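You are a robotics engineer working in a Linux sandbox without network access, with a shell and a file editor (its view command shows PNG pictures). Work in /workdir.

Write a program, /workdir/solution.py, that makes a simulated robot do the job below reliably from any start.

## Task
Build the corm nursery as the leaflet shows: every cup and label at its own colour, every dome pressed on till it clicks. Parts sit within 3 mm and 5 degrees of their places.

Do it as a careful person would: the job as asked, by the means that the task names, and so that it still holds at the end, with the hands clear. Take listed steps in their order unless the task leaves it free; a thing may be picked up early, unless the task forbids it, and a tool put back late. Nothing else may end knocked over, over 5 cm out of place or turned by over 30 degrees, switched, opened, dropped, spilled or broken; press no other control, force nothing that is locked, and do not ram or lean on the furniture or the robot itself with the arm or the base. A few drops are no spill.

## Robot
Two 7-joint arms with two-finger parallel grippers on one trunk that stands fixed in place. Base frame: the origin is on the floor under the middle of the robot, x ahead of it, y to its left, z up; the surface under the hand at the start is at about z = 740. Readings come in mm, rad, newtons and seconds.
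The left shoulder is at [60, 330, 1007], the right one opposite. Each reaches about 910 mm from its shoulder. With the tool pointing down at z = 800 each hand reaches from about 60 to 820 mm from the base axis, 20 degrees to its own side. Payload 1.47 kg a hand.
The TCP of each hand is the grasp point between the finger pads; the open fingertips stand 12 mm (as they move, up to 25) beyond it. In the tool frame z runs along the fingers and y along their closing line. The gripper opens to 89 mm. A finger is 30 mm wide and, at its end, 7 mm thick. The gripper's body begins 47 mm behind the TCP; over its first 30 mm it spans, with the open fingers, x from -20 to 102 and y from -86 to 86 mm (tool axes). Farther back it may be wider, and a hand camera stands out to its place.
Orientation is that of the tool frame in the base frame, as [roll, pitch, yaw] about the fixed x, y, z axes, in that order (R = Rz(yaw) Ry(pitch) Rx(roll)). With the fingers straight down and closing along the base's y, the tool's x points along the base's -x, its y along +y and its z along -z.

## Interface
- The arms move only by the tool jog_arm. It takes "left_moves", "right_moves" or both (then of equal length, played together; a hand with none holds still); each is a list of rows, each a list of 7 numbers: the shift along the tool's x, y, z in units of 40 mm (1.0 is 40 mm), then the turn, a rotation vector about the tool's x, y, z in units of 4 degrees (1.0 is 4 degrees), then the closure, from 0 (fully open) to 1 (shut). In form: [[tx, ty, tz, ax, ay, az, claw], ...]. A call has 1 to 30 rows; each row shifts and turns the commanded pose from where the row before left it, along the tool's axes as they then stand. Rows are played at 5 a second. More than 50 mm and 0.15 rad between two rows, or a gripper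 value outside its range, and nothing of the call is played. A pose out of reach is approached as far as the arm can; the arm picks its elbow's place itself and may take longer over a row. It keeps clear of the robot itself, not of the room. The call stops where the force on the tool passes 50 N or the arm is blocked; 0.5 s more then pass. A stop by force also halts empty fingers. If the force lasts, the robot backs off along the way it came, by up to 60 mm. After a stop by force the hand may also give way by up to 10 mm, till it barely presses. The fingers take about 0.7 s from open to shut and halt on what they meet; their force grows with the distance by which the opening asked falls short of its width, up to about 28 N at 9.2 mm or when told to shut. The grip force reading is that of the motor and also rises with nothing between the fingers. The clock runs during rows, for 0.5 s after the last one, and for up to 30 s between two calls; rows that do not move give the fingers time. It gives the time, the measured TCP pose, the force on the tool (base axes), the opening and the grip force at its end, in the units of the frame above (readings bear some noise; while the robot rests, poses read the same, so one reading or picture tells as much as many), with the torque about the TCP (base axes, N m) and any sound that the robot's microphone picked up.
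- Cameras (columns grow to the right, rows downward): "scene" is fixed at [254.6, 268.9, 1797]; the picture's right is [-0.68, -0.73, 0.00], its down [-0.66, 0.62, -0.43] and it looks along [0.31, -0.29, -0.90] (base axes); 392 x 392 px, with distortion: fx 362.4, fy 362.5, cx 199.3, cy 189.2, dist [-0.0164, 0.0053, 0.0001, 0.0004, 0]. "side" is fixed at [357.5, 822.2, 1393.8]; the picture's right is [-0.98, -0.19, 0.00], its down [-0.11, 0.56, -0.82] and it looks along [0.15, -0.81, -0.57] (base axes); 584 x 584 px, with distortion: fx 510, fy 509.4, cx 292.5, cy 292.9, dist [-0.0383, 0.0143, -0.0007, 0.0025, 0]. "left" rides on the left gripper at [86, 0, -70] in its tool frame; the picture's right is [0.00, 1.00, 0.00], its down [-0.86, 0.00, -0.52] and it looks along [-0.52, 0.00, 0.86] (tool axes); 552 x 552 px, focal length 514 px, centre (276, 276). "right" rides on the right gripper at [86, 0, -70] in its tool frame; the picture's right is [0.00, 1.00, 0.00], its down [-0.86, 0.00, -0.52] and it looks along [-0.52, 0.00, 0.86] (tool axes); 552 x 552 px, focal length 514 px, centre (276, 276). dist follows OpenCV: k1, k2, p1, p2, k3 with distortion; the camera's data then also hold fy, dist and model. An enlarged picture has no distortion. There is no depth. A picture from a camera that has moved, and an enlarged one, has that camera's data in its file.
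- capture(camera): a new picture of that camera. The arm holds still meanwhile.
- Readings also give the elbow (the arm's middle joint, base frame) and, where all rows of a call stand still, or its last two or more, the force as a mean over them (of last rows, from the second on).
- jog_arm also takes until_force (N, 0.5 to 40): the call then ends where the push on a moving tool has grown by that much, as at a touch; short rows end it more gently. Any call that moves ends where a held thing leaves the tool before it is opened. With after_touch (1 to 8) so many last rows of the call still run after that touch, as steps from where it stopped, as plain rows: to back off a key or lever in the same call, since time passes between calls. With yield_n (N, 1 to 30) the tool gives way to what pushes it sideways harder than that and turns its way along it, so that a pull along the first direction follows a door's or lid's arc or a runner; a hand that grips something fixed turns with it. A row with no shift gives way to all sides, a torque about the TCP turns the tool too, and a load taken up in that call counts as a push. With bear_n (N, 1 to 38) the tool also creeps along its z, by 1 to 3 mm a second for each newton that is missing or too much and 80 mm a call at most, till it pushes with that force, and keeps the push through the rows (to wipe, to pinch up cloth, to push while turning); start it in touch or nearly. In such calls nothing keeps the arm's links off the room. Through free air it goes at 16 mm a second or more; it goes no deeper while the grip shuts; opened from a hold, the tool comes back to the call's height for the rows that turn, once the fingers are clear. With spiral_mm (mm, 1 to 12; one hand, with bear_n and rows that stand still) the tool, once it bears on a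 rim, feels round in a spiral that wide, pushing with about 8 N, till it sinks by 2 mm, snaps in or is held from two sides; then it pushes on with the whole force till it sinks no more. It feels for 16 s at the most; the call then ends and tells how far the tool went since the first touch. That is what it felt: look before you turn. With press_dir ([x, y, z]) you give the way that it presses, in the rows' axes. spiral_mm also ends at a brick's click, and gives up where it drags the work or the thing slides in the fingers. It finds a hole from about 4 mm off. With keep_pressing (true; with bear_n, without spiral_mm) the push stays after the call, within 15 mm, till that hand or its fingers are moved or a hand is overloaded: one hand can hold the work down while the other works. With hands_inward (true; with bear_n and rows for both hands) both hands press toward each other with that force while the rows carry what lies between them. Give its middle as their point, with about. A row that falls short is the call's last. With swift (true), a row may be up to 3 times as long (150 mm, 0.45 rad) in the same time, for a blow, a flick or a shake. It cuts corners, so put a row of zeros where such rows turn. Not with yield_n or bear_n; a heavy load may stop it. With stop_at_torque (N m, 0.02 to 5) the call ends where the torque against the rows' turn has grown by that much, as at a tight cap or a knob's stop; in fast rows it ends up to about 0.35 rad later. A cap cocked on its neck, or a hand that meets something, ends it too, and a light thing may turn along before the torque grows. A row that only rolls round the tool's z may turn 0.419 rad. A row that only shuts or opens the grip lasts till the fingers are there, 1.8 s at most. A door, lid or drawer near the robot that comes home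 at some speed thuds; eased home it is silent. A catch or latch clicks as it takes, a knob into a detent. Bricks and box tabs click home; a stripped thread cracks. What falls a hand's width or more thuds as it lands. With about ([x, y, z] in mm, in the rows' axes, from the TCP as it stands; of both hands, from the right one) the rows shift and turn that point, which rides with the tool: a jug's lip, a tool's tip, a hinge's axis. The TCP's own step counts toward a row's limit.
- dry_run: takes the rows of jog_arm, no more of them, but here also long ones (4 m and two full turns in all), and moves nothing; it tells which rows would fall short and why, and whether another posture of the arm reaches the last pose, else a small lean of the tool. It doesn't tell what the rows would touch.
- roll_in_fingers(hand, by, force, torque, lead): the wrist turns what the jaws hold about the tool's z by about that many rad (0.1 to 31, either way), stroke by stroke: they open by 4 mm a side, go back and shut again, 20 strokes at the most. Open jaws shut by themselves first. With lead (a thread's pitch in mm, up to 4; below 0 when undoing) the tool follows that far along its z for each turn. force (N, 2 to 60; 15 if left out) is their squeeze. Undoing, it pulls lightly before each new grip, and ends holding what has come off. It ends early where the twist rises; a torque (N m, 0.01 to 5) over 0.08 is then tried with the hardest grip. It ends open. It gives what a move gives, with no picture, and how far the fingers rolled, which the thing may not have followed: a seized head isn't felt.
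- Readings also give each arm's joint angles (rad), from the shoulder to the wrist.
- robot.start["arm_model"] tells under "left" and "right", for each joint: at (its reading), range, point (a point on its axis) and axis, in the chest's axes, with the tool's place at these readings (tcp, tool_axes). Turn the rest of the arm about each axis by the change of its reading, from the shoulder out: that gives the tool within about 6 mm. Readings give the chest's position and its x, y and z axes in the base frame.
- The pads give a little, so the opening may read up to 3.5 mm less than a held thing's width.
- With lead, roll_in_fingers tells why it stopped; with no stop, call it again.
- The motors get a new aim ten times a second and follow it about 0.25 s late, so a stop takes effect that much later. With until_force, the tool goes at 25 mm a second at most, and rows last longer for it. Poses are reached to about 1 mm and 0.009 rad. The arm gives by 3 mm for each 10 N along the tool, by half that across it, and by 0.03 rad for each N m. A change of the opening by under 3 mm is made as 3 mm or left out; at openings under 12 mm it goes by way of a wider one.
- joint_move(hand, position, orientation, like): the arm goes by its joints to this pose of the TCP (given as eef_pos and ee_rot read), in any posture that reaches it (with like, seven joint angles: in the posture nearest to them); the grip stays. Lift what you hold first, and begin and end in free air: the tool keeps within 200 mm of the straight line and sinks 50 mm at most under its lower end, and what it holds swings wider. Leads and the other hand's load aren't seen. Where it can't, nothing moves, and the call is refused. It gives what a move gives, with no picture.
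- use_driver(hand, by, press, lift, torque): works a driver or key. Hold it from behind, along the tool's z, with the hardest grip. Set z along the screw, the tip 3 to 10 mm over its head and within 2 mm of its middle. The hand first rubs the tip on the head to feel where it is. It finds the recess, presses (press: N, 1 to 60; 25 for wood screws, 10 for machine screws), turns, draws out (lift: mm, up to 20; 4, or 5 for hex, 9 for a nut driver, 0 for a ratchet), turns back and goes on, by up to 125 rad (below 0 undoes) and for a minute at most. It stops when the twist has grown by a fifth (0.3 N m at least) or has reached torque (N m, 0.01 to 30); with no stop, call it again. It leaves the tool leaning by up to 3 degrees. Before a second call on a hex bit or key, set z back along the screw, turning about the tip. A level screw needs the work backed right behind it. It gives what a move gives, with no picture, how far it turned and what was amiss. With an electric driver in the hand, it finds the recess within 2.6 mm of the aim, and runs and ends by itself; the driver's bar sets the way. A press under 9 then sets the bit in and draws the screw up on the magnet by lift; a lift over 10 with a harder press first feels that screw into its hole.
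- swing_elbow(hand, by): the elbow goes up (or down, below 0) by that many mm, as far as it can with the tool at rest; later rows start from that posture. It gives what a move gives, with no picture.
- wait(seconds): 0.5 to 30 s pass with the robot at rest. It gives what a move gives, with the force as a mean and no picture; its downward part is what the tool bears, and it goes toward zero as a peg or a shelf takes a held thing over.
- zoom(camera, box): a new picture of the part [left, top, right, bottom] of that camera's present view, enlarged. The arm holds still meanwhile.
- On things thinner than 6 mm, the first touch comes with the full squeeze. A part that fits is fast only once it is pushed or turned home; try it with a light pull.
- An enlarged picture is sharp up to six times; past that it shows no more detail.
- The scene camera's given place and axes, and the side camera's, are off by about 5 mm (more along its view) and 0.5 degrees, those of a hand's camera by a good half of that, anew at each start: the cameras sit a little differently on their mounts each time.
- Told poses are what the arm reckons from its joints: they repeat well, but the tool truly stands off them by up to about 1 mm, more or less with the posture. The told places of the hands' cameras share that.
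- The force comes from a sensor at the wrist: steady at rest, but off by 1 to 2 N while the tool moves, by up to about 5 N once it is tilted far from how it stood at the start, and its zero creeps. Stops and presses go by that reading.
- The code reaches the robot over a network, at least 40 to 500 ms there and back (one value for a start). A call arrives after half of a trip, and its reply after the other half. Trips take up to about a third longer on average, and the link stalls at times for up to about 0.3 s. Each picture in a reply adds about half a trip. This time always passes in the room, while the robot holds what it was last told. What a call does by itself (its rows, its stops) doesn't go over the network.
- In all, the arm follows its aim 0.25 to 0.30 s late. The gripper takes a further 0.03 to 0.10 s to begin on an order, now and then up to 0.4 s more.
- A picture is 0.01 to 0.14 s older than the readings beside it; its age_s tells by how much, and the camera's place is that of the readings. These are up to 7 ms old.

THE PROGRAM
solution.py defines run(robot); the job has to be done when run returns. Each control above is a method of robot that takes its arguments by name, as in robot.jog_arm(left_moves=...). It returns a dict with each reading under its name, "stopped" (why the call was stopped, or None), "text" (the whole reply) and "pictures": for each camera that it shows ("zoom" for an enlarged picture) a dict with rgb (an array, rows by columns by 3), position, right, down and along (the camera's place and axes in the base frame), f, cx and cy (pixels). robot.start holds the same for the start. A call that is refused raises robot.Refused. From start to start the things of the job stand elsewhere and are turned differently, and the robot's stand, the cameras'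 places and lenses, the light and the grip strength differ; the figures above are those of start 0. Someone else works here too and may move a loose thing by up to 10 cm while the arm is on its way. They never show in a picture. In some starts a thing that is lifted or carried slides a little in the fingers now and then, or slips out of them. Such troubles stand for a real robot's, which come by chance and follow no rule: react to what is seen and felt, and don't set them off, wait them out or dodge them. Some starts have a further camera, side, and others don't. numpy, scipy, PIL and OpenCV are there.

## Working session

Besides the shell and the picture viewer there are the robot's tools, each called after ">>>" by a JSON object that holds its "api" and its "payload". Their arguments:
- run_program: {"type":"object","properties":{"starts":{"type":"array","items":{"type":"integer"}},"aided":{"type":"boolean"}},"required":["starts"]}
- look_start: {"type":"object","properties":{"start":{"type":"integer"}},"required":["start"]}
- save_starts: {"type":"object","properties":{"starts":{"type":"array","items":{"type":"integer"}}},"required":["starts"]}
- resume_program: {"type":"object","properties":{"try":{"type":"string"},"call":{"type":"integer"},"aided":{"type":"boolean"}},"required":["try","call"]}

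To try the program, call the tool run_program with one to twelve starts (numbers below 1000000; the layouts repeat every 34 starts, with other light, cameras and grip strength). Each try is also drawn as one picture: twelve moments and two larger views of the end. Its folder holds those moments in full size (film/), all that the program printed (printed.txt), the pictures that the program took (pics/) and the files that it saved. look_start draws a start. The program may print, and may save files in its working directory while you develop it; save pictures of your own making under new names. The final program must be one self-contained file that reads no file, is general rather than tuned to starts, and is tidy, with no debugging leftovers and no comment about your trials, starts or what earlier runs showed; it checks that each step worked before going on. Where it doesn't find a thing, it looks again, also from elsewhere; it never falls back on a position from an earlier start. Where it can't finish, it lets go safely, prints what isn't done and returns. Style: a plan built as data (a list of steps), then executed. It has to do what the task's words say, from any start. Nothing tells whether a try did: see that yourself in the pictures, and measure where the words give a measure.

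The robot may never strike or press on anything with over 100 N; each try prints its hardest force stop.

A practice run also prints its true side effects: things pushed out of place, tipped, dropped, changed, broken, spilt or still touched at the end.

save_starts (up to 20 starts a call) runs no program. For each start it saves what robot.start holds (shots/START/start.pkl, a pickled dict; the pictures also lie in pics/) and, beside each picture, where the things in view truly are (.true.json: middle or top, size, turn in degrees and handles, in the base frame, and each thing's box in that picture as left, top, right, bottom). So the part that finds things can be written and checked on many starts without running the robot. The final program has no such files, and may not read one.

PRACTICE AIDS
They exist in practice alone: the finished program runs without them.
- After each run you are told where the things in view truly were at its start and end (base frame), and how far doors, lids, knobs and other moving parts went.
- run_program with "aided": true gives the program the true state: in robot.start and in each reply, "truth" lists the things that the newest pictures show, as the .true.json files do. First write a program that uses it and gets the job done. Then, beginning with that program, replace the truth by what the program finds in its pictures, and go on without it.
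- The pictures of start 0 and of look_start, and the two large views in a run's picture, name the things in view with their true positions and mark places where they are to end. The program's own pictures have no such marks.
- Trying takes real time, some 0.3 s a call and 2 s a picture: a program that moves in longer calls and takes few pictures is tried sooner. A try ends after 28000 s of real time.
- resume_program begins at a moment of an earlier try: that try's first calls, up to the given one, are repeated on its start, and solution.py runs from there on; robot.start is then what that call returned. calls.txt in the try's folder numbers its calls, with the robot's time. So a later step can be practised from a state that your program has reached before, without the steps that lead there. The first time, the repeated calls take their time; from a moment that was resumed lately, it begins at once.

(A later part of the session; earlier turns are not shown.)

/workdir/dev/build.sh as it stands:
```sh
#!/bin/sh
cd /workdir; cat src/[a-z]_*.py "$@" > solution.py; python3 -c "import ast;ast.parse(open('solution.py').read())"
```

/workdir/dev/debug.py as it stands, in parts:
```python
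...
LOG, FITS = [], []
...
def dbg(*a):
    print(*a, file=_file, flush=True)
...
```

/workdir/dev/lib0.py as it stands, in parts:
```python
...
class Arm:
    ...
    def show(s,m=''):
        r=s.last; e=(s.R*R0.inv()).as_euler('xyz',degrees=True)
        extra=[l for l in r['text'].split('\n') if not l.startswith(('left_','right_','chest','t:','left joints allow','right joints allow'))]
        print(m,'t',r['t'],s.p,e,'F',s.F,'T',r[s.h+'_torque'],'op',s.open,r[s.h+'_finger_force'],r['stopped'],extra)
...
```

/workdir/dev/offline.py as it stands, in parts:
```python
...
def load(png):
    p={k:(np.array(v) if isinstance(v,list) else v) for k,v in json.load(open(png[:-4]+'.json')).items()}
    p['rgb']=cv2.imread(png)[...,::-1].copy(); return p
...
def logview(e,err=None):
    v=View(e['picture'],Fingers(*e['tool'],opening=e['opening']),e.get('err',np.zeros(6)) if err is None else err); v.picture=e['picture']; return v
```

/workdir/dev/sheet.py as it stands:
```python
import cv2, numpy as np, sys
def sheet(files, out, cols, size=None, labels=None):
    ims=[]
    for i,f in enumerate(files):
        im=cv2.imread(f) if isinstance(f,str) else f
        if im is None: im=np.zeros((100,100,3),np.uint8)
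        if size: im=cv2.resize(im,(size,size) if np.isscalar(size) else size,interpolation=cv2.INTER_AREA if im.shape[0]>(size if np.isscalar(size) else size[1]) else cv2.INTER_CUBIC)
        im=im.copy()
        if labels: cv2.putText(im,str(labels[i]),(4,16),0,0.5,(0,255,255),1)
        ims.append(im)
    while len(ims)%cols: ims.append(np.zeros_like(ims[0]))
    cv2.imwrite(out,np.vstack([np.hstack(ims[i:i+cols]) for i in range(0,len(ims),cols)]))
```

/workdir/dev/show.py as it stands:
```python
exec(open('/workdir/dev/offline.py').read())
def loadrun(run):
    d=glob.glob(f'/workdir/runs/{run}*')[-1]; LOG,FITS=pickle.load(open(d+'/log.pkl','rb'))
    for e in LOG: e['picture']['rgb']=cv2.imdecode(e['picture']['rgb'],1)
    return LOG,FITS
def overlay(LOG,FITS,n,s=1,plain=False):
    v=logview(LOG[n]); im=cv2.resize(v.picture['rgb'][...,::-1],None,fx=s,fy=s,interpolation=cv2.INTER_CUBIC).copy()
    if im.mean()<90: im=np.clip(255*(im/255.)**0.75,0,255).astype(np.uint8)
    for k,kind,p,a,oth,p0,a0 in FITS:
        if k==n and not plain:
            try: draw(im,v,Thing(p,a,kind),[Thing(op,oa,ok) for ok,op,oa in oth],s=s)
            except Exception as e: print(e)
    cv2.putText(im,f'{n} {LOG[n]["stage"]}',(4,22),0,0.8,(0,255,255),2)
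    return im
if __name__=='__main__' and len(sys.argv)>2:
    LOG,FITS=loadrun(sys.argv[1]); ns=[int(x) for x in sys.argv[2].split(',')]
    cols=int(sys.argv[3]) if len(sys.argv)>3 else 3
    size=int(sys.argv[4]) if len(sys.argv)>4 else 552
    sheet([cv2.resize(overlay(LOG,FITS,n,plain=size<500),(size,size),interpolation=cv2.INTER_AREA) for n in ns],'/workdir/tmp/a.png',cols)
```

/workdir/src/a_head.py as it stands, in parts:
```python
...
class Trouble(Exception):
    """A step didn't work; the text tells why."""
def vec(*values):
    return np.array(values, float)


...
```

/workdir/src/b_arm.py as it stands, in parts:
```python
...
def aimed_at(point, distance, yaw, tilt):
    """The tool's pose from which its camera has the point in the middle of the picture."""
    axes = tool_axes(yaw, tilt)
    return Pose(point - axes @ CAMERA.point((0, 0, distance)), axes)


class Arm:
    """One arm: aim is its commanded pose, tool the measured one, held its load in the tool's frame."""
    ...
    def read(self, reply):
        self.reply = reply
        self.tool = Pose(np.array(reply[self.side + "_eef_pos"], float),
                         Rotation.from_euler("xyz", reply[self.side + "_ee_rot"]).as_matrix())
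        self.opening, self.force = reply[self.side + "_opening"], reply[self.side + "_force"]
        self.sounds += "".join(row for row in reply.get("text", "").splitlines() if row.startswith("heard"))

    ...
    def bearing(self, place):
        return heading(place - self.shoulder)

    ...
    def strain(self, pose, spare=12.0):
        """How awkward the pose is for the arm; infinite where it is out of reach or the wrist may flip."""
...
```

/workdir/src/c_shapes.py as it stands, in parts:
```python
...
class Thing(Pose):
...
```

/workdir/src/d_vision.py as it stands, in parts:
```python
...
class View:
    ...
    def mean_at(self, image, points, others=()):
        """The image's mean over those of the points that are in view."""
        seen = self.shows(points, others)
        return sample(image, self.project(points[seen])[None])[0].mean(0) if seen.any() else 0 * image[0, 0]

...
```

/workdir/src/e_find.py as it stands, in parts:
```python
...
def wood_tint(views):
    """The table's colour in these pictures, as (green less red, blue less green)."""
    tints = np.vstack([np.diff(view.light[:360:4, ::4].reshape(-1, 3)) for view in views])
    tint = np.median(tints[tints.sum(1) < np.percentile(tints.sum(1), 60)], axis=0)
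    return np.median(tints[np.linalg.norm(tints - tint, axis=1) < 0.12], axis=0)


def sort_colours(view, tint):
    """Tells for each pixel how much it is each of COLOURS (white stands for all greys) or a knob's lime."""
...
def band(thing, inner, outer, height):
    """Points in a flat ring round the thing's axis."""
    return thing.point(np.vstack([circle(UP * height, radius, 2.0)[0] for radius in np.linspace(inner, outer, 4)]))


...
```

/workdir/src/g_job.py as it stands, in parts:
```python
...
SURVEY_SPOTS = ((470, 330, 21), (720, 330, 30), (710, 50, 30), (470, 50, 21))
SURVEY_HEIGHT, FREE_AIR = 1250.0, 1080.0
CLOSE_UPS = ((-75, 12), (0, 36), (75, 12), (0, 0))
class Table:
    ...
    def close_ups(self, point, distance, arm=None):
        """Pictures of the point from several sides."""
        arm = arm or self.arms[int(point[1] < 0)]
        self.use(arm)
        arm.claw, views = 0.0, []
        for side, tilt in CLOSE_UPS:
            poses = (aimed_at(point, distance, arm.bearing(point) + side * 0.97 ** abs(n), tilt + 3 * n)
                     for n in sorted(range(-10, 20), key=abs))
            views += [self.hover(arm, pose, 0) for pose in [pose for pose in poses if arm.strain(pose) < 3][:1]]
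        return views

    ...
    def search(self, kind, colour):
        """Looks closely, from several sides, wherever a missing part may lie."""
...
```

```bash
cd /workdir; python3 - <<'EOF'
s=open('src/g_job.py').read()
old='''if arm.strain(pose) < 3][:1]]
'''
assert old in s
s=s.replace(old,old+'''        if len(views) < 2:
            raise Trouble("the camera can't be brought over the place")
''')
open('src/g_job.py','w').write(s)
EOF
cat > dev/t13.py <<'EOF'
exec(open('/workdir/dev/offline.py').read())
class R: start=pickle.load(open('/workdir/shots/0/start.pkl','rb'))
arm=Arm(R,'left'); print(arm.upper,arm.fore,np.degrees(arm.crook),arm.wrist_back,arm.wrist_aside)
for dist in (230,300):
  for x in (280,350,450,600,720,800,850):
    for y in (-120,0,300):
        point=vec(x,y,750); out=[]
        for side,tilt in CLOSE_UPS:
            c=[(side*0.97**abs(n),tilt+3*n) for n in sorted(range(-10,20),key=abs) if arm.strain(aimed_at(point,dist,arm.bearing(point)+side*0.97**abs(n),tilt+3*n))<3]
            out.append('%4.0f/%3.0f'%c[0] if c else '   --   ')
        print(dist,x,y,*out)
for x,y,t in SURVEY_SPOTS: print(arm.strain(aimed_at(vec(x,y,SURVEY_HEIGHT),0,0,t)))
print(arm.strain(arm.rest))
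EOF
python3 dev/t13.py
python3 - <<'EOF'
import json,glob,numpy as np
P={}
for f in glob.glob('/workdir/shots/*/pics/000_scene.true.json'):
    d=json.load(open(f))
    items=d if isinstance(d,list) else d.get('things',d)
    for t in items:
        P.setdefault(t['name'].rstrip('0123456789 _'),[]).append(t.get('middle') or t.get('top'))
for k,v in P.items():
    v=np.array(v,float); print(k,len(v),v.min(0).round(),v.max(0).round())
EOF
```

```text
297.6984212252393 351.19404892452263 12.741177795108753 246.79468 75.99272724433838
230 280 -120  -75/ 12    0/ 24   75/ 12    0/  0
230 280 0  -75/ 12    0/ 21   75/ 12    0/  0
230 280 300  -62/ -6    --      62/ -6    0/ -3
230 350 -120  -75/ 12    0/ 24   75/ 12    0/  0
230 350 0  -75/ 12    0/ 24   75/ 12    0/  0
230 350 300  -75/ 12    0/  9   75/ 12    0/  0
230 450 -120  -75/ 12    0/ 27   75/ 12    0/  0
230 450 0  -75/ 12    0/ 24   75/ 12    0/  0
230 450 300  -75/ 12    0/ 21   75/ 12    0/  0
230 600 -120  -75/ 12    0/ 30   75/ 12    0/  6
230 600 0  -75/ 12    0/ 27   75/ 12    0/  0
230 600 300  -75/ 12    0/ 24   75/ 12    0/  0
230 720 -120  -57/ 39    0/ 36   57/ 39    0/ 21
230 720 0  -66/ 24    0/ 33   66/ 24    0/ 12
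230 720 300  -75/ 12    0/ 27   75/ 12    0/  0
230 800 -120  -47/ 57    0/ 36   47/ 57    0/ 33
230 800 0  -55/ 42    0/ 36   55/ 42    0/ 24
230 800 300  -66/ 24    0/ 33   66/ 24    0/ 12
230 850 -120    --       0/ 42    --       0/ 42
230 850 0  -49/ 54    0/ 36   49/ 54    0/ 30
230 850 300  -57/ 39    0/ 36   57/ 39    0/ 21
300 280 -120  -75/ 12    0/ 30   75/ 12    0/  0
300 280 0  -75/ 12    0/ 27   75/ 12    0/  0
300 280 300  -75/ 12    0/  9   75/ 12    0/  0
300 350 -120  -75/ 12    0/ 30   75/ 12    0/  0
300 350 0  -75/ 12    0/ 30   75/ 12    0/  0
300 350 300  -75/ 12    0/ 18   75/ 12    0/  0
300 450 -120  -75/ 12    0/ 33   75/ 12    0/  0
300 450 0  -75/ 12    0/ 30   75/ 12    0/  0
300 450 300  -75/ 12    0/ 27   75/ 12    0/  0
300 600 -120  -71/ 18    0/ 36   71/ 18    0/ 12
300 600 0  -75/ 12    0/ 33   75/ 12    0/  3
300 600 300  -75/ 12    0/ 30   75/ 12    0/  0
300 720 -120  -55/ 42    0/ 36   55/ 42    0/ 24
300 720 0  -64/ 27    0/ 36   64/ 27    0/ 18
300 720 300  -75/ 12    0/ 33   75/ 12    0/  6
300 800 -120  -49/ 54    0/ 36   49/ 54    0/ 33
300 800 0  -54/ 45    0/ 36   54/ 45    0/ 27
300 800 300  -64/ 27    0/ 36   64/ 27    0/ 18
300 850 -120  -45/ 63    0/ 39   45/ 63    0/ 39
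300 850 0  -49/ 54    0/ 36   49/ 54    0/ 33
300 850 300  -57/ 39    0/ 36   57/ 39    0/ 24
0.07512456250352366
0.11120374952686989
0.08884811630566483
0.0937530333954234
0.03400058126944446
nursery base 34 nan nan
deck leg 136 nan nan
cup deck 34 nan nan
white corm cup 102 nan nan
white name label 34 nan nan
purple corm cup 102 nan nan
purple name label 34 nan nan
clear dome 68 nan nan
```

```bash
cd /workdir; python3 - <<'EOF'
import json,glob,numpy as np
P={}
fs=glob.glob('/workdir/shots/*/pics/000_scene.true.json')
d=json.load(open(fs[0])); print(str(d)[:400])
for f in fs:
    d=json.load(open(f))
    items=d if isinstance(d,list) else d.get('things',d)
    for t in items:
        k=[k for k in t if k.startswith(('middle','top'))][0]
        P.setdefault(t['name'].rstrip('0123456789 _'),[]).append(t[k])
for k,v in P.items():
    v=np.array(v,float); print(k,len(v),v.min(0).round(),v.max(0).round())
EOF
dev/build.sh dev/debug.py dev/drops.py
```

```text
{'time_s': 0.0, 'things': [{'name': 'nursery base', 'centre': [425.0, -10.0, 750.0], 'size': [284.0, 150.0, 20.0], 'yaw': 86.0, 'tilt': 0, 'foot_top_z': [740.0, 760.0], 'box': [113, 179, 224, 267]}, {'name': 'deck leg', 'centre': [706.0, -259.0, 760.0], 'size': [16.0, 16.0, 40.0], 'yaw': 112.0, 'tilt': 0, 'foot_top_z': [740.0, 780.0], 'box': [280, 161, 289, 169]}, {'name': 'deck leg', 'centre': [4Traceback (most recent call last):
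  File "<stdin>", line 9, in <module>
IndexError: list index out of range
```

>>> {"api": "run_program", "payload": {"starts": [44,45,49], "aided": true}}

```text
start 44: the program ran to its end; ended at 711 s after 238 calls; force stops 0; side effects: none; picture: runs/018_start44/film.png
truly, at the start (base frame, mm): nursery base middle [470.0, -42.0, 750.0], turned 180.0 degrees; deck leg middle [428.0, -292.0, 760.0], turned -77.0 degrees; deck leg middle [492.0, -298.0, 760.0], turned -4.0 degrees; deck leg middle [469.0, -351.0, 760.0], turned -25.0 degrees; deck leg middle [458.0, -236.0, 760.0], turned 151.0 degrees; cup deck middle [772.0, -50.0, 754.0], turned -90.0 degrees; white corm cup middle [384.0, 115.0, 776.0], turned -103.0 degrees; white corm cup middle [531.0, 183.0, 776.0], turned 3.0 degrees; white corm cup middle [770.0, 179.0, 776.0], turned 147.0 degrees; white name label middle [627.0, 335.0, 787.0], turned -81.0 degrees; purple corm cup middle [473.0, 316.0, 776.0], turned 133.0 degrees; purple corm cup middle [551.0, 96.0, 776.0], turned 16.0 degrees; purple corm cup middle [693.0, 180.0, 776.0], turned -86.0 degrees; purple name label middle [687.0, 345.0, 787.0], turned -81.0 degrees; clear dome middle [569.0, -235.0, 767.0], turned 90.0 degrees; clear dome middle [662.0, -252.0, 767.0], turned 104.0 degrees
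truly, at the end (base frame, mm): nursery base middle [470.0, -42.0, 750.0], turned 180.0 degrees; deck leg middle [350.0, 13.0, 766.0], turned 33.0 degrees; deck leg middle [461.0, -254.0, 760.0], turned 2.0 degrees; deck leg middle [349.0, -95.0, 766.0], turned 41.0 degrees; deck leg middle [458.0, -236.0, 760.0], turned 151.0 degrees; cup deck middle [772.0, -50.0, 754.0], turned -90.0 degrees; white corm cup middle [384.0, 115.0, 776.0], turned -103.0 degrees; white corm cup middle [531.0, 183.0, 776.0], turned 3.0 degrees; white corm cup middle [770.0, 179.0, 776.0], turned 147.0 degrees; white name label middle [627.0, 335.0, 787.0], turned -81.0 degrees; purple corm cup middle [473.0, 316.0, 776.0], turned 133.0 degrees; purple corm cup middle [551.0, 96.0, 776.0], turned 16.0 degrees; purple corm cup middle [693.0, 180.0, 776.0], turned -86.0 degrees; purple name label middle [687.0, 345.0, 787.0], turned -81.0 degrees; clear dome middle [569.0, -235.0, 767.0], turned 90.0 degrees; clear dome middle [662.0, -252.0, 767.0], turned 104.0 degrees
leg 1 on its peg: test drop
leg 3 on its peg: no hand gets to a leg
leg 3 on its peg: no hand gets to a leg
leg 3 on its peg: no hand gets to a leg
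leg 3 on its peg: no hand gets to a leg
leg 3 on its peg: no hand gets to a leg
leg 3 on its peg: no hand gets to a leg
Not done: leg 3 on its peg; leg 4 on its peg; deck on the legs; white cup 1 in its ring; white cup 2 in its ring; white cup 3 in its ring; purple cup 1 in its ring; purple cup 2 in its ring; purple cup 3 in its ring; dome on white cup 1; dome on white cup 2; dome on white cup 3; dome on purple cup 1; dome on purple cup 2; dome on purple cup 3; white label in its socket; purple label in its socket; look over the finished nursery

start 45: the program ran to its end; ended at 1210 s after 395 calls; force stops 0; side effects: none; picture: runs/018_start45/film.png
truly, at the start (base frame, mm): nursery base middle [433.0, -64.0, 750.0], turned 178.0 degrees; deck leg middle [629.0, -297.0, 760.0], turned 19.0 degrees; deck leg middle [644.0, -212.0, 760.0], turned -102.0 degrees; deck leg middle [401.0, -279.0, 760.0], turned -75.0 degrees; deck leg middle [738.0, -370.0, 760.0], turned -65.0 degrees; cup deck middle [722.0, 0.0, 754.0], turned -90.0 degrees; white corm cup middle [482.0, 158.0, 776.0], turned 4.0 degrees; white corm cup middle [595.0, 343.0, 776.0], turned 173.0 degrees; white corm cup middle [682.0, 250.0, 776.0], turned 109.0 degrees; white name label middle [487.0, 416.0, 787.0], turned -84.0 degrees; purple corm cup middle [387.0, 229.0, 776.0], turned 169.0 degrees; purple corm cup middle [561.0, 205.0, 776.0], turned -60.0 degrees; purple corm cup middle [832.0, 333.0, 776.0], turned 43.0 degrees; purple name label middle [547.0, 423.0, 787.0], turned -84.0 degrees; clear dome middle [472.0, -239.0, 767.0], turned -105.0 degrees; clear dome middle [583.0, -197.0, 767.0], turned 75.0 degrees
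truly, at the end (base frame, mm): nursery base middle [433.0, -64.0, 750.0], turned 178.0 degrees; deck leg middle [346.0, -49.0, 766.0], turned 39.0 degrees; deck leg middle [644.0, -212.0, 760.0], turned -102.0 degrees; deck leg middle [552.0, -123.0, 766.0], turned -57.0 degrees; deck leg middle [556.0, -14.0, 766.0], turned -107.0 degrees; cup deck middle [722.0, 0.0, 754.0], turned -90.0 degrees; white corm cup middle [482.0, 158.0, 776.0], turned 4.0 degrees; white corm cup middle [595.0, 343.0, 776.0], turned 173.0 degrees; white corm cup middle [682.0, 250.0, 776.0], turned 109.0 degrees; white name label middle [487.0, 416.0, 787.0], turned -84.0 degrees; purple corm cup middle [387.0, 229.0, 776.0], turned 169.0 degrees; purple corm cup middle [561.0, 205.0, 776.0], turned -60.0 degrees; purple corm cup middle [832.0, 333.0, 776.0], turned 43.0 degrees; purple name label middle [547.0, 423.0, 787.0], turned -84.0 degrees; clear dome middle [472.0, -239.0, 767.0], turned -105.0 degrees; clear dome middle [583.0, -197.0, 767.0], turned 75.0 degrees
leg 3 on its peg: test drop
leg 3 on its peg: a leg wasn't found
leg 3 on its peg: a leg wasn't found
leg 3 on its peg: a leg wasn't found
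leg 3 on its peg: a leg wasn't found
leg 3 on its peg: a leg wasn't found
Not done: leg 3 on its peg; leg 4 on its peg; deck on the legs; white cup 1 in its ring; white cup 2 in its ring; white cup 3 in its ring; purple cup 1 in its ring; purple cup 2 in its ring; purple cup 3 in its ring; dome on white cup 1; dome on white cup 2; dome on white cup 3; dome on purple cup 1; dome on purple cup 2; dome on purple cup 3; white label in its socket; purple label in its socket; look over the finished nursery

start 49: the program ran to its end; ended at 1400 s after 465 calls; force stops 0; side effects: none; picture: runs/018_start49/film.png
truly, at the start (base frame, mm): nursery base middle [544.0, -88.0, 750.0], turned -95.0 degrees; deck leg middle [674.0, -275.0, 760.0], turned -134.0 degrees; deck leg middle [657.0, -334.0, 760.0], turned 160.0 degrees; deck leg middle [774.0, -487.0, 760.0], turned -49.0 degrees; deck leg middle [420.0, -215.0, 760.0], turned 164.0 degrees; cup deck middle [722.0, -100.0, 754.0], turned -90.0 degrees; white corm cup middle [391.0, 72.0, 776.0], turned 124.0 degrees; white corm cup middle [630.0, 181.0, 776.0], turned 14.0 degrees; white corm cup middle [754.0, 113.0, 776.0], turned 35.0 degrees; white name label middle [538.0, 301.0, 787.0], turned -83.0 degrees; purple corm cup middle [513.0, 143.0, 776.0], turned -145.0 degrees; purple corm cup middle [594.0, 105.0, 776.0], turned -99.0 degrees; purple corm cup middle [738.0, 235.0, 776.0], turned -1.0 degrees; purple name label middle [598.0, 307.0, 787.0], turned -83.0 degrees; clear dome middle [503.0, -298.0, 767.0], turned -30.0 degrees; clear dome middle [590.0, -302.0, 767.0], turned 84.0 degrees
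truly, at the end (base frame, mm): nursery base middle [544.0, -85.0, 750.0], turned -95.0 degrees; deck leg middle [608.0, 31.0, 766.0], turned -98.0 degrees; deck leg middle [500.0, 40.0, 766.0], turned -175.0 degrees; deck leg middle [589.0, -210.0, 766.0], turned -53.0 degrees; deck leg middle [481.0, -202.0, 766.0], turned 169.0 degrees; cup deck middle [545.0, -85.0, 791.0], turned -95.0 degrees; white corm cup middle [391.0, 72.0, 776.0], turned 124.0 degrees; white corm cup middle [519.0, 98.0, 766.0], turned 144.0 degrees; white corm cup middle [754.0, 113.0, 776.0], turned 35.0 degrees; white name label middle [538.0, 301.0, 787.0], turned -83.0 degrees; purple corm cup middle [510.0, 147.0, 776.0], turned -143.0 degrees; purple corm cup middle [599.0, 108.0, 776.0], turned -103.0 degrees; purple corm cup middle [738.0, 235.0, 776.0], turned -1.0 degrees; purple name label middle [598.0, 307.0, 787.0], turned -83.0 degrees; clear dome middle [503.0, -298.0, 767.0], turned -30.0 degrees; clear dome middle [590.0, -302.0, 767.0], turned 84.0 degrees
white cup 1 in its ring: test drop
white cup 1 in its ring: a cup wasn't found
white cup 1 in its ring: a cup wasn't found
white cup 1 in its ring: a cup wasn't found
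white cup 1 in its ring: a cup wasn't found
white cup 1 in its ring: a cup wasn't found
Not done: white cup 1 in its ring; white cup 2 in its ring; white cup 3 in its ring; purple cup 1 in its ring; purple cup 2 in its ring; purple cup 3 in its ring; dome on white cup 1; dome on white cup 2; dome on white cup 3; dome on purple cup 1; dome on purple cup 2; dome on purple cup 3; white label in its socket; purple label in its socket; look over the finished nursery
```

```bash
cd /workdir; for s in 44 45 49; do echo == $s; grep -v "^    t\|  look" runs/018_start$s/dbg.txt | grep -m1 -A26 "DROP" | cut -c1-260; grep -c posture runs/018_start$s/dbg.txt; grep -c "out of reach" runs/018_start$s/dbg.txt; done
```

```text
== 44
DROP leg at (382.8 -163.2 797.9 yaw 6.6 lean 0.2)
!! put: test drop
empty_hands 
scan 
posture left [2.8 -0.8 -1.6 1.2 -1.3 1.5 0.9] -> [-0.4 0.1 -0.2 1.4 0.0 1.6 -0.2]
take_stock 
base 471,-41 0.77; stand 658,340 0.83; deck 772,-50 0.92; cupp 692,180 0.87; cupp 550,96 0.87; cupp 473,316 0.86; cupw 769,179 0.82; cupw 384,115 0.80; cupw 532,183 0.80; leg 429,-292 0.77; leg 469,-350 0.75; leg 461,-254 0.72; dome 755,-244 0.70; leg 458,-236
inspect 
choose_way ['leg 1 on its peg']
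  left cost 3.9 (469.2 -350.3 740.0 yaw -0.0 lean 0.0) pick (465.7 -346.1 781.6 yaw -50.0 lean 20.0) direct
pick 
    fit v25 leg (469.0 -350.5 740.0 yaw 0.0 lean 0.0) d [-0.2 -0.2  0. ] r [-0. -0.  0.] m 0.85
put 
    fit v26 leg (327.6 -94.7 773.4 yaw 49.6 lean 0.4) d [ 0.1  0.2 -0.1] r [-0.2  0.2 -0. ] m 0.86
    fit v26 leg (327.4 -94.7 773.0 yaw 49.6 lean 0.5) d [ 0.5  0.2 -0.4] r [-0.2  0.3 -0. ] m 0.88
    fit v26 base (469.7 -42.0 740.0 yaw -0.2 lean 0.0) d [-0.6  0.3 -0. ] r [0. 0. 0.] m 0.64
    fit v26 peg (349.3 -95.7 746.0 yaw -0.2 lean 0.0) d [-0.1 -0.2  0. ] r [ 0. -0.  0.] m 0.80
    fit v27 leg (349.4 -96.4 746.0 yaw -0.2 lean 0.0) d [-0.1  0.1 -0. ] r [ 0. -0. -0.] m 0.84
choose_way ['leg 2 on its peg']
  left cost 4.9 (428.5 -291.6 740.0 yaw 0.0 lean 0.0) pick (429.5 -286.2 781.6 yaw -100.0 lean 20.0) direct
pick 
    fit v28 leg (428.0 -291.7 740.0 yaw -0.0 lean 0.0) d [-0.  -0.2 -0. ] r [-0. -0. -0.] m 0.87
put 
    fit v29 leg (327.1 8.2 774.2 yaw 109.5 lean 0.3) d [-0.2  0.1 -0. ] r [-0.1  0.2 -0. ] m 0.86
    fit v29 leg (326.9 8.2 773.6 yaw 109.5 lean 0.5) d [ 0.8  0.1 -0.2] r [-0.1  0.4 -0. ] m 0.88
    fit v29 base (470.2 -42.0 740.0 yaw -0.2 lean 0.0) d [ 0.1 -0.   0. ] r [ 0. -0.  0.] m 0.85
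    fit v29 peg (349.5 12.4 746.0 yaw -0.2 lean 0.0) d [ 0. -0.  0.] r [ 0. -0. -0.] m 0.66
6
0
== 45
DROP leg at (316.4 -25.0 813.9 yaw 7.0 lean 0.5)
!! put: test drop
empty_hands 
scan 
take_stock 
base 436,-65 0.67; stand 516,419 0.81; deck 723,-1 0.90; cupp 831,333 0.85; cupw 594,344 0.83; cupp 560,205 0.82; cupw 484,157 0.81; cupw 683,250 0.79; cupp 388,228 0.78; leg 644,-213 0.66; dome 570,-284 0.57; dome 584,-197 0.57; dome 661,-361 0.57; dome 472,-
inspect 
    fit v31+ base (433.4 -64.5 740.0 yaw 177.9 lean 0.0) d [ 0.  -0.2 -0. ] r [0.  0.  0.1] m 0.69
    fit v31+ leg (556.9 -14.8 746.6 yaw 177.9 lean 0.2) d [-0.   0.3  0.6] r [-0.2 -0.   0. ] m 0.63
    fit v31+ leg (552.9 -123.8 746.0 yaw 177.9 lean 0.3) d [ 0.  -0.2  0. ] r [-0.2 -0.2  0. ] m 0.69
search ['leg']
   hints [[768.0, 112.0, 743.0], [710.0, 112.0, 743.0], [678.0, 104.0, 743.0], [710.0, 14.0, 743.0], [736.0, 18.0, 743.0]]
   hints [[730.0, 20.0, 743.0], [764.0, 114.0, 743.0], [704.0, 106.0, 743.0], [844.0, 34.0, 779.0], [834.0, 146.0, 787.0]]
   pose from [764. 114. 743.] 2s
    fit v35+ leg (764.0 114.0 743.0 yaw 0.0 lean 0.0) d [0. 0. 0.] r [0. 0. 0.] m 0.00
   hints [[708.0, 112.0, 743.0], [714.0, 24.0, 743.0], [768.0, 112.0, 743.0], [740.0, 124.0, 747.0], [780.0, 10.0, 747.0]]
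   pose from [708. 112. 743.] 2s
    fit v39+ leg (730.4 102.7 744.5 yaw 178.7 lean 73.0) d [22.4 -9.3  1.5] r [-106.4    1.2  143.9] m 0.17
   hints [[704.0, 86.0, 743.0], [716.0, 26.0, 743.0], [738.0, 124.0, 747.0], [770.0, 110.0, 747.0], [680.0, -52.0, 747.0]]
   pose from [678. 104. 743.] 2s
    fit v43+ leg (658.0 108.5 749.1 yaw -3.6 lean 83.8) d [-20.    4.5   6.1] r [ 2.7 83.8 -3. ] m 0.29
   hints [[702.0, 88.0, 743.0], [762.0, 90.0, 743.0], [736.0, 20.0, 747.0], [706.0, 12.0, 747.0], [782.0, -62.0, 743.0]]
   pose from [736.  20. 747.] 3s
    fit v47+ leg (748.8 15.4 743.2 yaw 169.8 lean 56.8) d [12.8 -4.6 -3.8] r [-81.2   7.2 150.3] m 0.26
!! search: a leg wasn't found
empty_hands 
scan 
8
0
== 49
DROP cup at (515.6 7.4 831.2 yaw -67.8 lean 0.4)
!! put: test drop
empty_hands 
scan 
take_stock 
base 545,-85 0.74; stand 567,304 0.80; cupw 391,71 0.81; cupp 737,235 0.79; cupp 599,109 0.78; cupw 755,113 0.77; cupp 509,148 0.67; dome 503,-298 0.62; dome 765,-277 0.61; dome 589,-302 0.60; dome 462,-384 0.60; dome 563,-403 0.55; dome 760,-371 0.52; labelw 
inspect 
posture right [2.6 -0.5 -1.9 1.5 -0.3 1.4 -1.0] -> [-0.6 0.1 -0.0 1.4 0.0 1.7 -0.2]
    fit v44+ deck (545.0 -84.7 777.0 yaw -94.7 lean 0.0) d [-0.2 -0.3  0. ] r [-0.   0.  -0.2] m 0.69
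    fit v44+ deck (545.0 -84.7 777.1 yaw -94.7 lean 0.1) d [0.  0.  0.1] r [ 0.   0.1 -0. ] m 0.69
search ['cup', 'white']
   hints [[502.0, 86.0, 751.0], [496.0, -66.0, 775.0], [530.0, -196.0, 771.0], [534.0, -140.0, 747.0], [492.0, -136.0, 775.0]]
posture left [2.3 -0.6 -1.5 1.7 -0.4 1.4 -1.0] -> [-0.4 0.1 -0.1 1.4 0.0 1.7 -0.2]
   hints [[502.0, 88.0, 743.0], [548.0, -4.0, 743.0], [502.0, 2.0, 775.0], [478.0, -88.0, 743.0]]
   pose from [502.  88. 743.] 0s
    fit v48+ cup (502.0 88.0 743.0 yaw 0.0 lean 0.0) d [0. 0. 0.] r [0. 0. 0.] m 0.00
   hints [[532.0, -166.0, 743.0], [496.0, -66.0, 775.0], [546.0, -10.0, 743.0], [500.0, 0.0, 779.0], [602.0, -74.0, 779.0]]
   pose from [496. -66. 775.] 12s
    fit v52+ cup (492.6 -63.0 753.0 yaw -67.1 lean 52.7) d [ -3.4   3.  -22. ] r [ 30.8  46.4 -62.1] m 0.22
   hints [[526.0, -200.0, 775.0], [528.0, -148.0, 751.0], [596.0, -144.0, 779.0], [608.0, -56.0, 747.0], [488.0, -76.0, 779.0]]
   pose from [ 526. -200.  775.] 13s
    fit v56+ cup (514.1 -203.4 768.6 yaw 104.3 lean 51.7) d [-11.9  -3.4  -6.4] r [-46.7  36.3  96.3] m 0.18
   hints [[528.0, -202.0, 771.0], [526.0, -158.0, 747.0], [596.0, -144.0, 779.0], [502.0, -66.0, 779.0], [544.0, -40.0, 779.0]]
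   pose from [ 526. -158.  747.] 0s
    fit v60+ cup (526.0 -158.0 747.0 yaw 0.0 lean 0.0) d [0. 0. 0.] r [0. 0. 0.] m 0.00
!! search: a cup wasn't found
empty_hands 
8
0
```

```bash
cd /workdir; python3 dev/show.py 018_start49 48,49,50,51 4 400 && cp tmp/a.png tmp/b.png; python3 dev/show.py 018_start45 31,32,33,34 4 400; python3 -c "
import cv2,numpy as np
cv2.imwrite('tmp/a.png',np.vstack([cv2.imread('tmp/b.png'),cv2.imread('tmp/a.png')]))"
```

```text
(no output)
```

View /workdir/tmp/a.png

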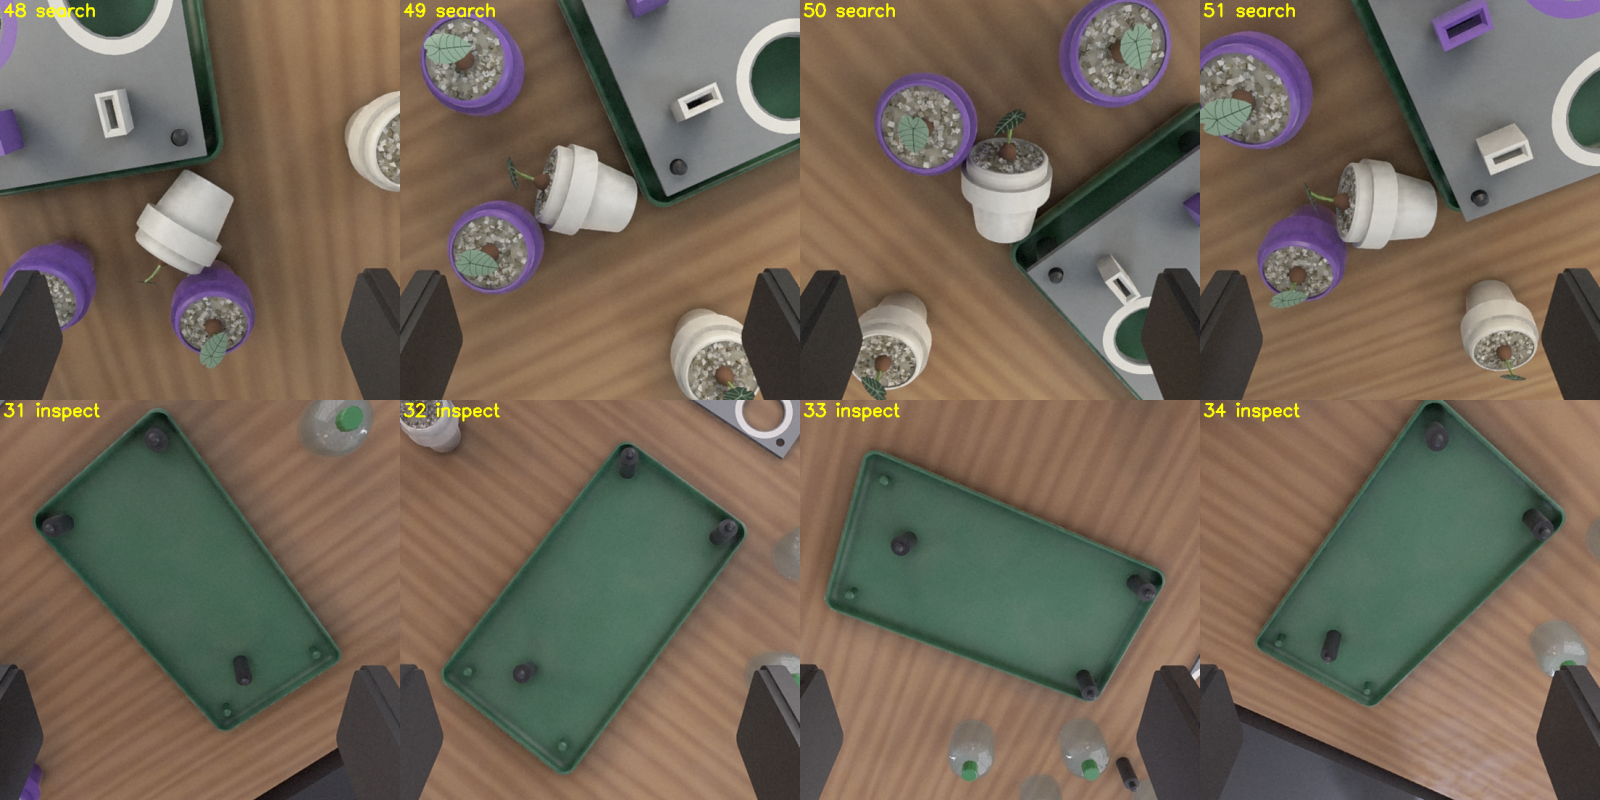

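```bash
cd /workdir; for d in runs/*; do n=$(grep -c "left the tool" $d/dbg.txt 2>/dev/null); [ "${n:-0}" != 0 ] && { echo "== $d"; grep -n -B3 "left the tool" $d/dbg.txt | cut -c1-200; }; done; ls runs | wc -l; head -c 600 runs/017_start44/calls.txt
```

```text
== runs/016_start44
28-    t126 9r {'until_force': 5.0} (464.1 -349.9 781.7 yaw -0.1 lean 20.1) off [0.5  0.83 0.14] F [0.5, 0.4, 0.3] op 34.0 []
29-    t128 3r {} (464.1 -350.0 781.8 yaw -0.1 lean 20.1) off [0.5  0.73 0.24] F [0.3, 0.5, 0.3] op 16.0 []
30-put ['leg 1']
31:    t132 18r {} (348.9 -147.8 839.3 yaw 8.2 lean 20.0) off [ 26.87 -47.62  23.47] F [0.3, 0.2, 0.4] op 0.0 ['stopped in row 12 (right hand): the held thing left the tool; the commanded pose is now 
32:!! put: the right arm was stopped: stopped in row 12 (right hand): the held thing left the tool; the commanded pose is now the measured one
--
79-    t246 10r {'until_force': 5.0} (422.8 -291.6 782.9 yaw 0.0 lean 19.8) off [ 0.49 -0.04  1.15] F [0.0, 0.0, 1.0] op 33.7 []
80-    t247 3r {} (422.5 -291.5 783.0 yaw 0.0 lean 20.1) off [0.19 0.06 1.25] F [0.5, -0.4, 2.2] op 15.7 []
81-put ['leg 2']
82:    t250 20r {} (421.3 -289.5 847.8 yaw -0.1 lean 20.2) off [ 100.2  -293.05   30.75] F [0.1, 0.0, 0.6] op 0.0 ['stopped in row 6 (right hand): the held thing left the tool; the commanded pose is n
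83:!! put: the right arm was stopped: stopped in row 6 (right hand): the held thing left the tool; the commanded pose is now the measured one
== runs/016_start48
270-    t506 10r {'until_force': 5.0} (391.5 328.0 792.2 yaw 0.0 lean 0.2) off [ 0.29  0.01 -0.07] F [-0.1, 0.3, 0.0] op 68.0 []
271-    t508 3r {} (391.4 328.0 792.2 yaw 0.0 lean 0.1) off [ 0.19  0.01 -0.07] F [0.0, 0.3, 0.2] op 49.2 []
272-put ['purple cup 2']
273:    t510 25r {} (398.4 300.2 895.3 yaw -9.2 lean 0.1) off [-74.61 275.36   4.07] F [0.2, 0.2, -0.2] op 0.0 ['heard: thud', 'stopped in row 8 (left hand): the held thing left the tool; the commande
274:!! put: the left arm was stopped: stopped in row 8 (left hand): the held thing left the tool; the commanded pose is now the measured one
== runs/017_start44
94-    t245 10r unti5.0 (452.7 -236.7 782.4 yaw 0.1 lean 20.0) off [ 0.1 -0.6  0.8] F [-0.1, 0.1, 1.0] op 34.4 
95-    t247 3r  (453.1 -236.8 781.4 yaw 0.2 lean 20.0) off [ 0.5 -0.7 -0.2] F [-0.3, 0.3, 0.7] op 16.0 
96-put 
97:    t250 18r  (533.1 -73.2 819.3 yaw 20.9 lean 19.7) off [-33.6 -71.2   3.9] F [-0.4, -0.2, 0.3] op 0.0 ['stopped in row 11 (right hand): the held thing left the tool; the commanded pose is now the
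98:!! put: the right arm was stopped: stopped in row 11 (right hand): the held thing left the tool; the commanded pose is now the measured one
36
1 3.9 s joint_move
2 7.8 s joint_move
3 11.7 s jog_arm
4 12.2 s capture
5 16.3 s jog_arm
6 16.8 s capture
7 20.9 s jog_arm
8 21.4 s capture
9 25.5 s jog_arm
10 26.0 s capture
11 32.0 s jog_arm
12 35.9 s jog_arm
13 36.4 s capture
14 40.5 s jog_arm
15 41.0 s capture
16 45.1 s jog_arm
17 45.6 s capture
18 49.5 s jog_arm
19 50.0 s capture
20 57.0 s jog_arm
21 57.5 s capture
22 61.8 s jog_arm
23 62.3 s capture
24 66.6 s jog_arm
25 67.1 s capture
26 71.2 s jog_arm
27 71.7 s capture
28 78.8 s jog_arm
29 85.3 s jog_arm
30 85.7 s capture
31 89.8 s jog_arm
32 90.3 s capture
33 94.5 s jog_arm
34 95.0 s c
```

```bash
cd /workdir; python3 - <<'EOF'
import glob,re,numpy as np
for d in sorted(glob.glob('runs/01[3-8]*')):
    try: L=open(d+'/dbg.txt').read().split('\n')
    except: continue
    n=0; big=[]
    for i,l in enumerate(L):
        if l.startswith('put'):
            f=[x for x in L[i+1:i+8] if x.strip().startswith('fit')][:1]
            if not f: continue
            m=re.search(r'fit v(\d+) (\w+).* d \[(.*?)\] r \[(.*?)\] m (\S+)',f[0])
            if not m: continue
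            n+=1; dd=np.array(m[3].split(),float); r=np.array(m[4].split(),float)
            if np.abs(dd).max()>1.5 or np.abs(r).max()>1.5 or float(m[5])<0.55: big.append(f'v{m[1]} {m[2]} {dd} {r} {m[5]}')
    print(d,n,big[:4], [l[:60] for l in open(d+'/printed.txt')][:3])
EOF
```

```text
runs/014_start8 6 [] [' call last):\n', '  File "solution.py", line 1205, in run\n', '    try: _run(robot)\n']
runs/015_start41 19 ['v68 dome [ 0.11  0.48 -0.15] [-0.26  0.26 -0.  ] 0.48', 'v71 dome [-0.05  0.04 -0.09] [ 0.   -0.04  0.  ] 0.49', 'v74 dome [-0.41 -0.4   0.25] [ 0.25 -0.02  0.  ] 0.50'] ["white cup 3: the cup isn't where it was\n"]
runs/015_start42 16 ['v59 dome [-0.42 -0.37  0.82] [ 0.29 -0.13  0.  ] 0.49', 'v62 dome [-1.06 -0.03  1.36] [ 0.09 -0.23  0.  ] 0.46', 'v65 dome [0.28 0.09 0.03] [-0.02  0.71  0.  ] 0.47', 'v68 dome [ 0.63  0.01 -0.34] [0.04 0.55 0.  ] 0.41'] ["white cup 2: the cup isn't where it was\n", "dome on purple cup 2: the dome doesn't go home\n", "Trouble: the dome doesn't go home\n"]
runs/015_start8 13 ['v50 dome [-0.42  0.12  0.16] [-0.1  -0.12 -0.  ] 0.50'] ['dome on white cup 1: the right arm fell short\n', "dome on white cup 1: the dome doesn't go home\n", "Trouble: the dome doesn't go home\n"]
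runs/016_start43 4 [] ['deck: the left arm fell short\n', 'deck: the left arm fell short\n', 'deck: the left arm fell short\n']
runs/016_start44 3 [] ['leg 1: the right arm was stopped: stopped in row 12 (right h', 'leg 2: the right arm was stopped: stopped in row 6 (right ha', "leg 4: the leg isn't where it was\n"]
runs/016_start45 5 [] ["deck: the deck doesn't go home\n", '**k)\n', '             ~~~^^^^^^^^^^^^^^^\n']
runs/016_start46 19 [] []
runs/016_start47 5 [] ["deck: the fingers didn't close on the deck\n", "deck: the deck doesn't go home\n", '**k)\n']
runs/016_start48 10 ['v17 leg [-0.08 -0.46  0.  ] [-0.13  0.02 -0.  ] 0.54', 'v20 leg [ 0.12 -0.38 -0.24] [-0.23  0.04 -0.  ] 0.53', 'v26 leg [ 0.01 -0.38 -0.02] [-0.2  -0.07 -0.  ] 0.51'] ['purple cup 2: the left arm was stopped: stopped in row 8 (le', "purple cup 3: the part wasn't found\n", "purple cup 3: the part wasn't found\n"]
runs/017_start43 19 ['v62 dome [-0.1 -0.2  0.2] [ 0.1  0.3 -0. ] 0.54'] ['The nursery is built.\n']
runs/017_start44 3 [] ['leg 4 on its peg: the right arm was stopped: stopped in row ', 'leg 4 on its peg: the right arm fell short\n', 'leg 4 on its peg: the right arm fell short\n']
runs/017_start45 4 [] ['deck on the legs: the left arm fell short\n', 'deck on the legs: the left arm fell short\n', 'deck on the legs: the left arm fell short\n']
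runs/018_start44 2 [] ['leg 1 on its peg: test drop\n', 'leg 3 on its peg: no hand gets to a leg\n', 'leg 3 on its peg: no hand gets to a leg\n']
runs/018_start45 2 [] ['leg 3 on its peg: test drop\n', "leg 3 on its peg: a leg wasn't found\n", "leg 3 on its peg: a leg wasn't found\n"]
runs/018_start49 5 [] ['white cup 1 in its ring: test drop\n', "white cup 1 in its ring: a cup wasn't found\n", "white cup 1 in its ring: a cup wasn't found\n"]
```

```bash
cd /workdir; cat > dev/t14.py <<'EOF'
exec(open('/workdir/dev/show.py').read().split("if __name__")[0])
for run in ('015_start41','015_start42','016_start46','016_start47','016_start48','017_start43','018_start44','018_start45','018_start49'):
    try: LOG,FITS=loadrun(run)
    except Exception as e: print(run,e); continue
    tint={}
    for side in ('left','right'):
        tint[side]=wood_tint([logview(e) for e in LOG[:8] if e['side']==side])
    out={}
    for f in FITS:
        n,kind,p,a=f[:4]
        if kind not in ('leg','deck','cup','dome') or len(out.get(kind,[]))>5 or LOG[n].get('held'): continue
        v=logview(LOG[n]); sort_colours(v,tint[LOG[n]['side']]); t=Thing(p,a,kind)
        if kind=='leg': pts=np.vstack([band(t,1,6,h) for h in (8,18,28)])
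        if kind=='deck': pts=t.point([(x,y,4) for x in (-125,-15,55,125) for y in (-60,-15,15,60)]); out.setdefault('ring',[]).append(v.mean_at(v.bright,t.point([(x+25,-36,4) for x in (-50,20,90)])))
        if kind=='cup':
            pts=band(t,21,24,42)
            if v.mean_at(v.shades,pts)[3]<0.5: continue
            out.setdefault('stones',[]).append(v.mean_at(v.bright,band(t,6,16,45)))
        if kind=='dome': pts=band(t,14,22,30)
        out.setdefault(kind,[]).append(v.mean_at(v.bright,pts))
    print(run,{k:'%.2f..%.2f'%(min(x),max(x)) for k,x in out.items()})
EOF
python3 dev/t14.py
```

```text
015_start41 {'leg': '-0.54..-0.41', 'ring': '0.87..0.93', 'deck': '0.25..0.37', 'stones': '0.04..0.37', 'cup': '0.33..0.63', 'dome': '0.06..0.61'}
015_start42 {'leg': '-0.64..-0.51', 'ring': '0.89..0.90', 'deck': '0.31..0.33', 'stones': '0.03..0.11', 'cup': '0.29..0.39', 'dome': '0.10..0.15'}
016_start46 {'leg': '-0.57..-0.42', 'ring': '0.26..0.89', 'deck': '0.13..0.39', 'stones': '-0.03..0.32', 'cup': '0.24..0.56', 'dome': '0.20..0.29'}
016_start47 {'leg': '-0.61..-0.55', 'ring': '0.63..0.86', 'deck': '0.19..0.28'}
016_start48 {'leg': '-0.69..-0.57', 'ring': '0.30..0.81', 'deck': '-0.01..0.24', 'stones': '0.02..0.12', 'cup': '0.27..0.41'}
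017_start43 {'leg': '-0.59..-0.48', 'ring': '-0.03..0.90', 'deck': '-0.02..0.33', 'stones': '0.07..0.32', 'cup': '0.32..0.57', 'dome': '0.06..0.24'}
018_start44 {'leg': '-0.70..-0.54'}
018_start45 {'leg': '-0.69..-0.50'}
018_start49 {'leg': '-0.61..-0.52', 'ring': '0.79..0.89', 'deck': '0.21..0.34', 'stones': '-0.66..0.64', 'cup': '0.06..0.34'}
```

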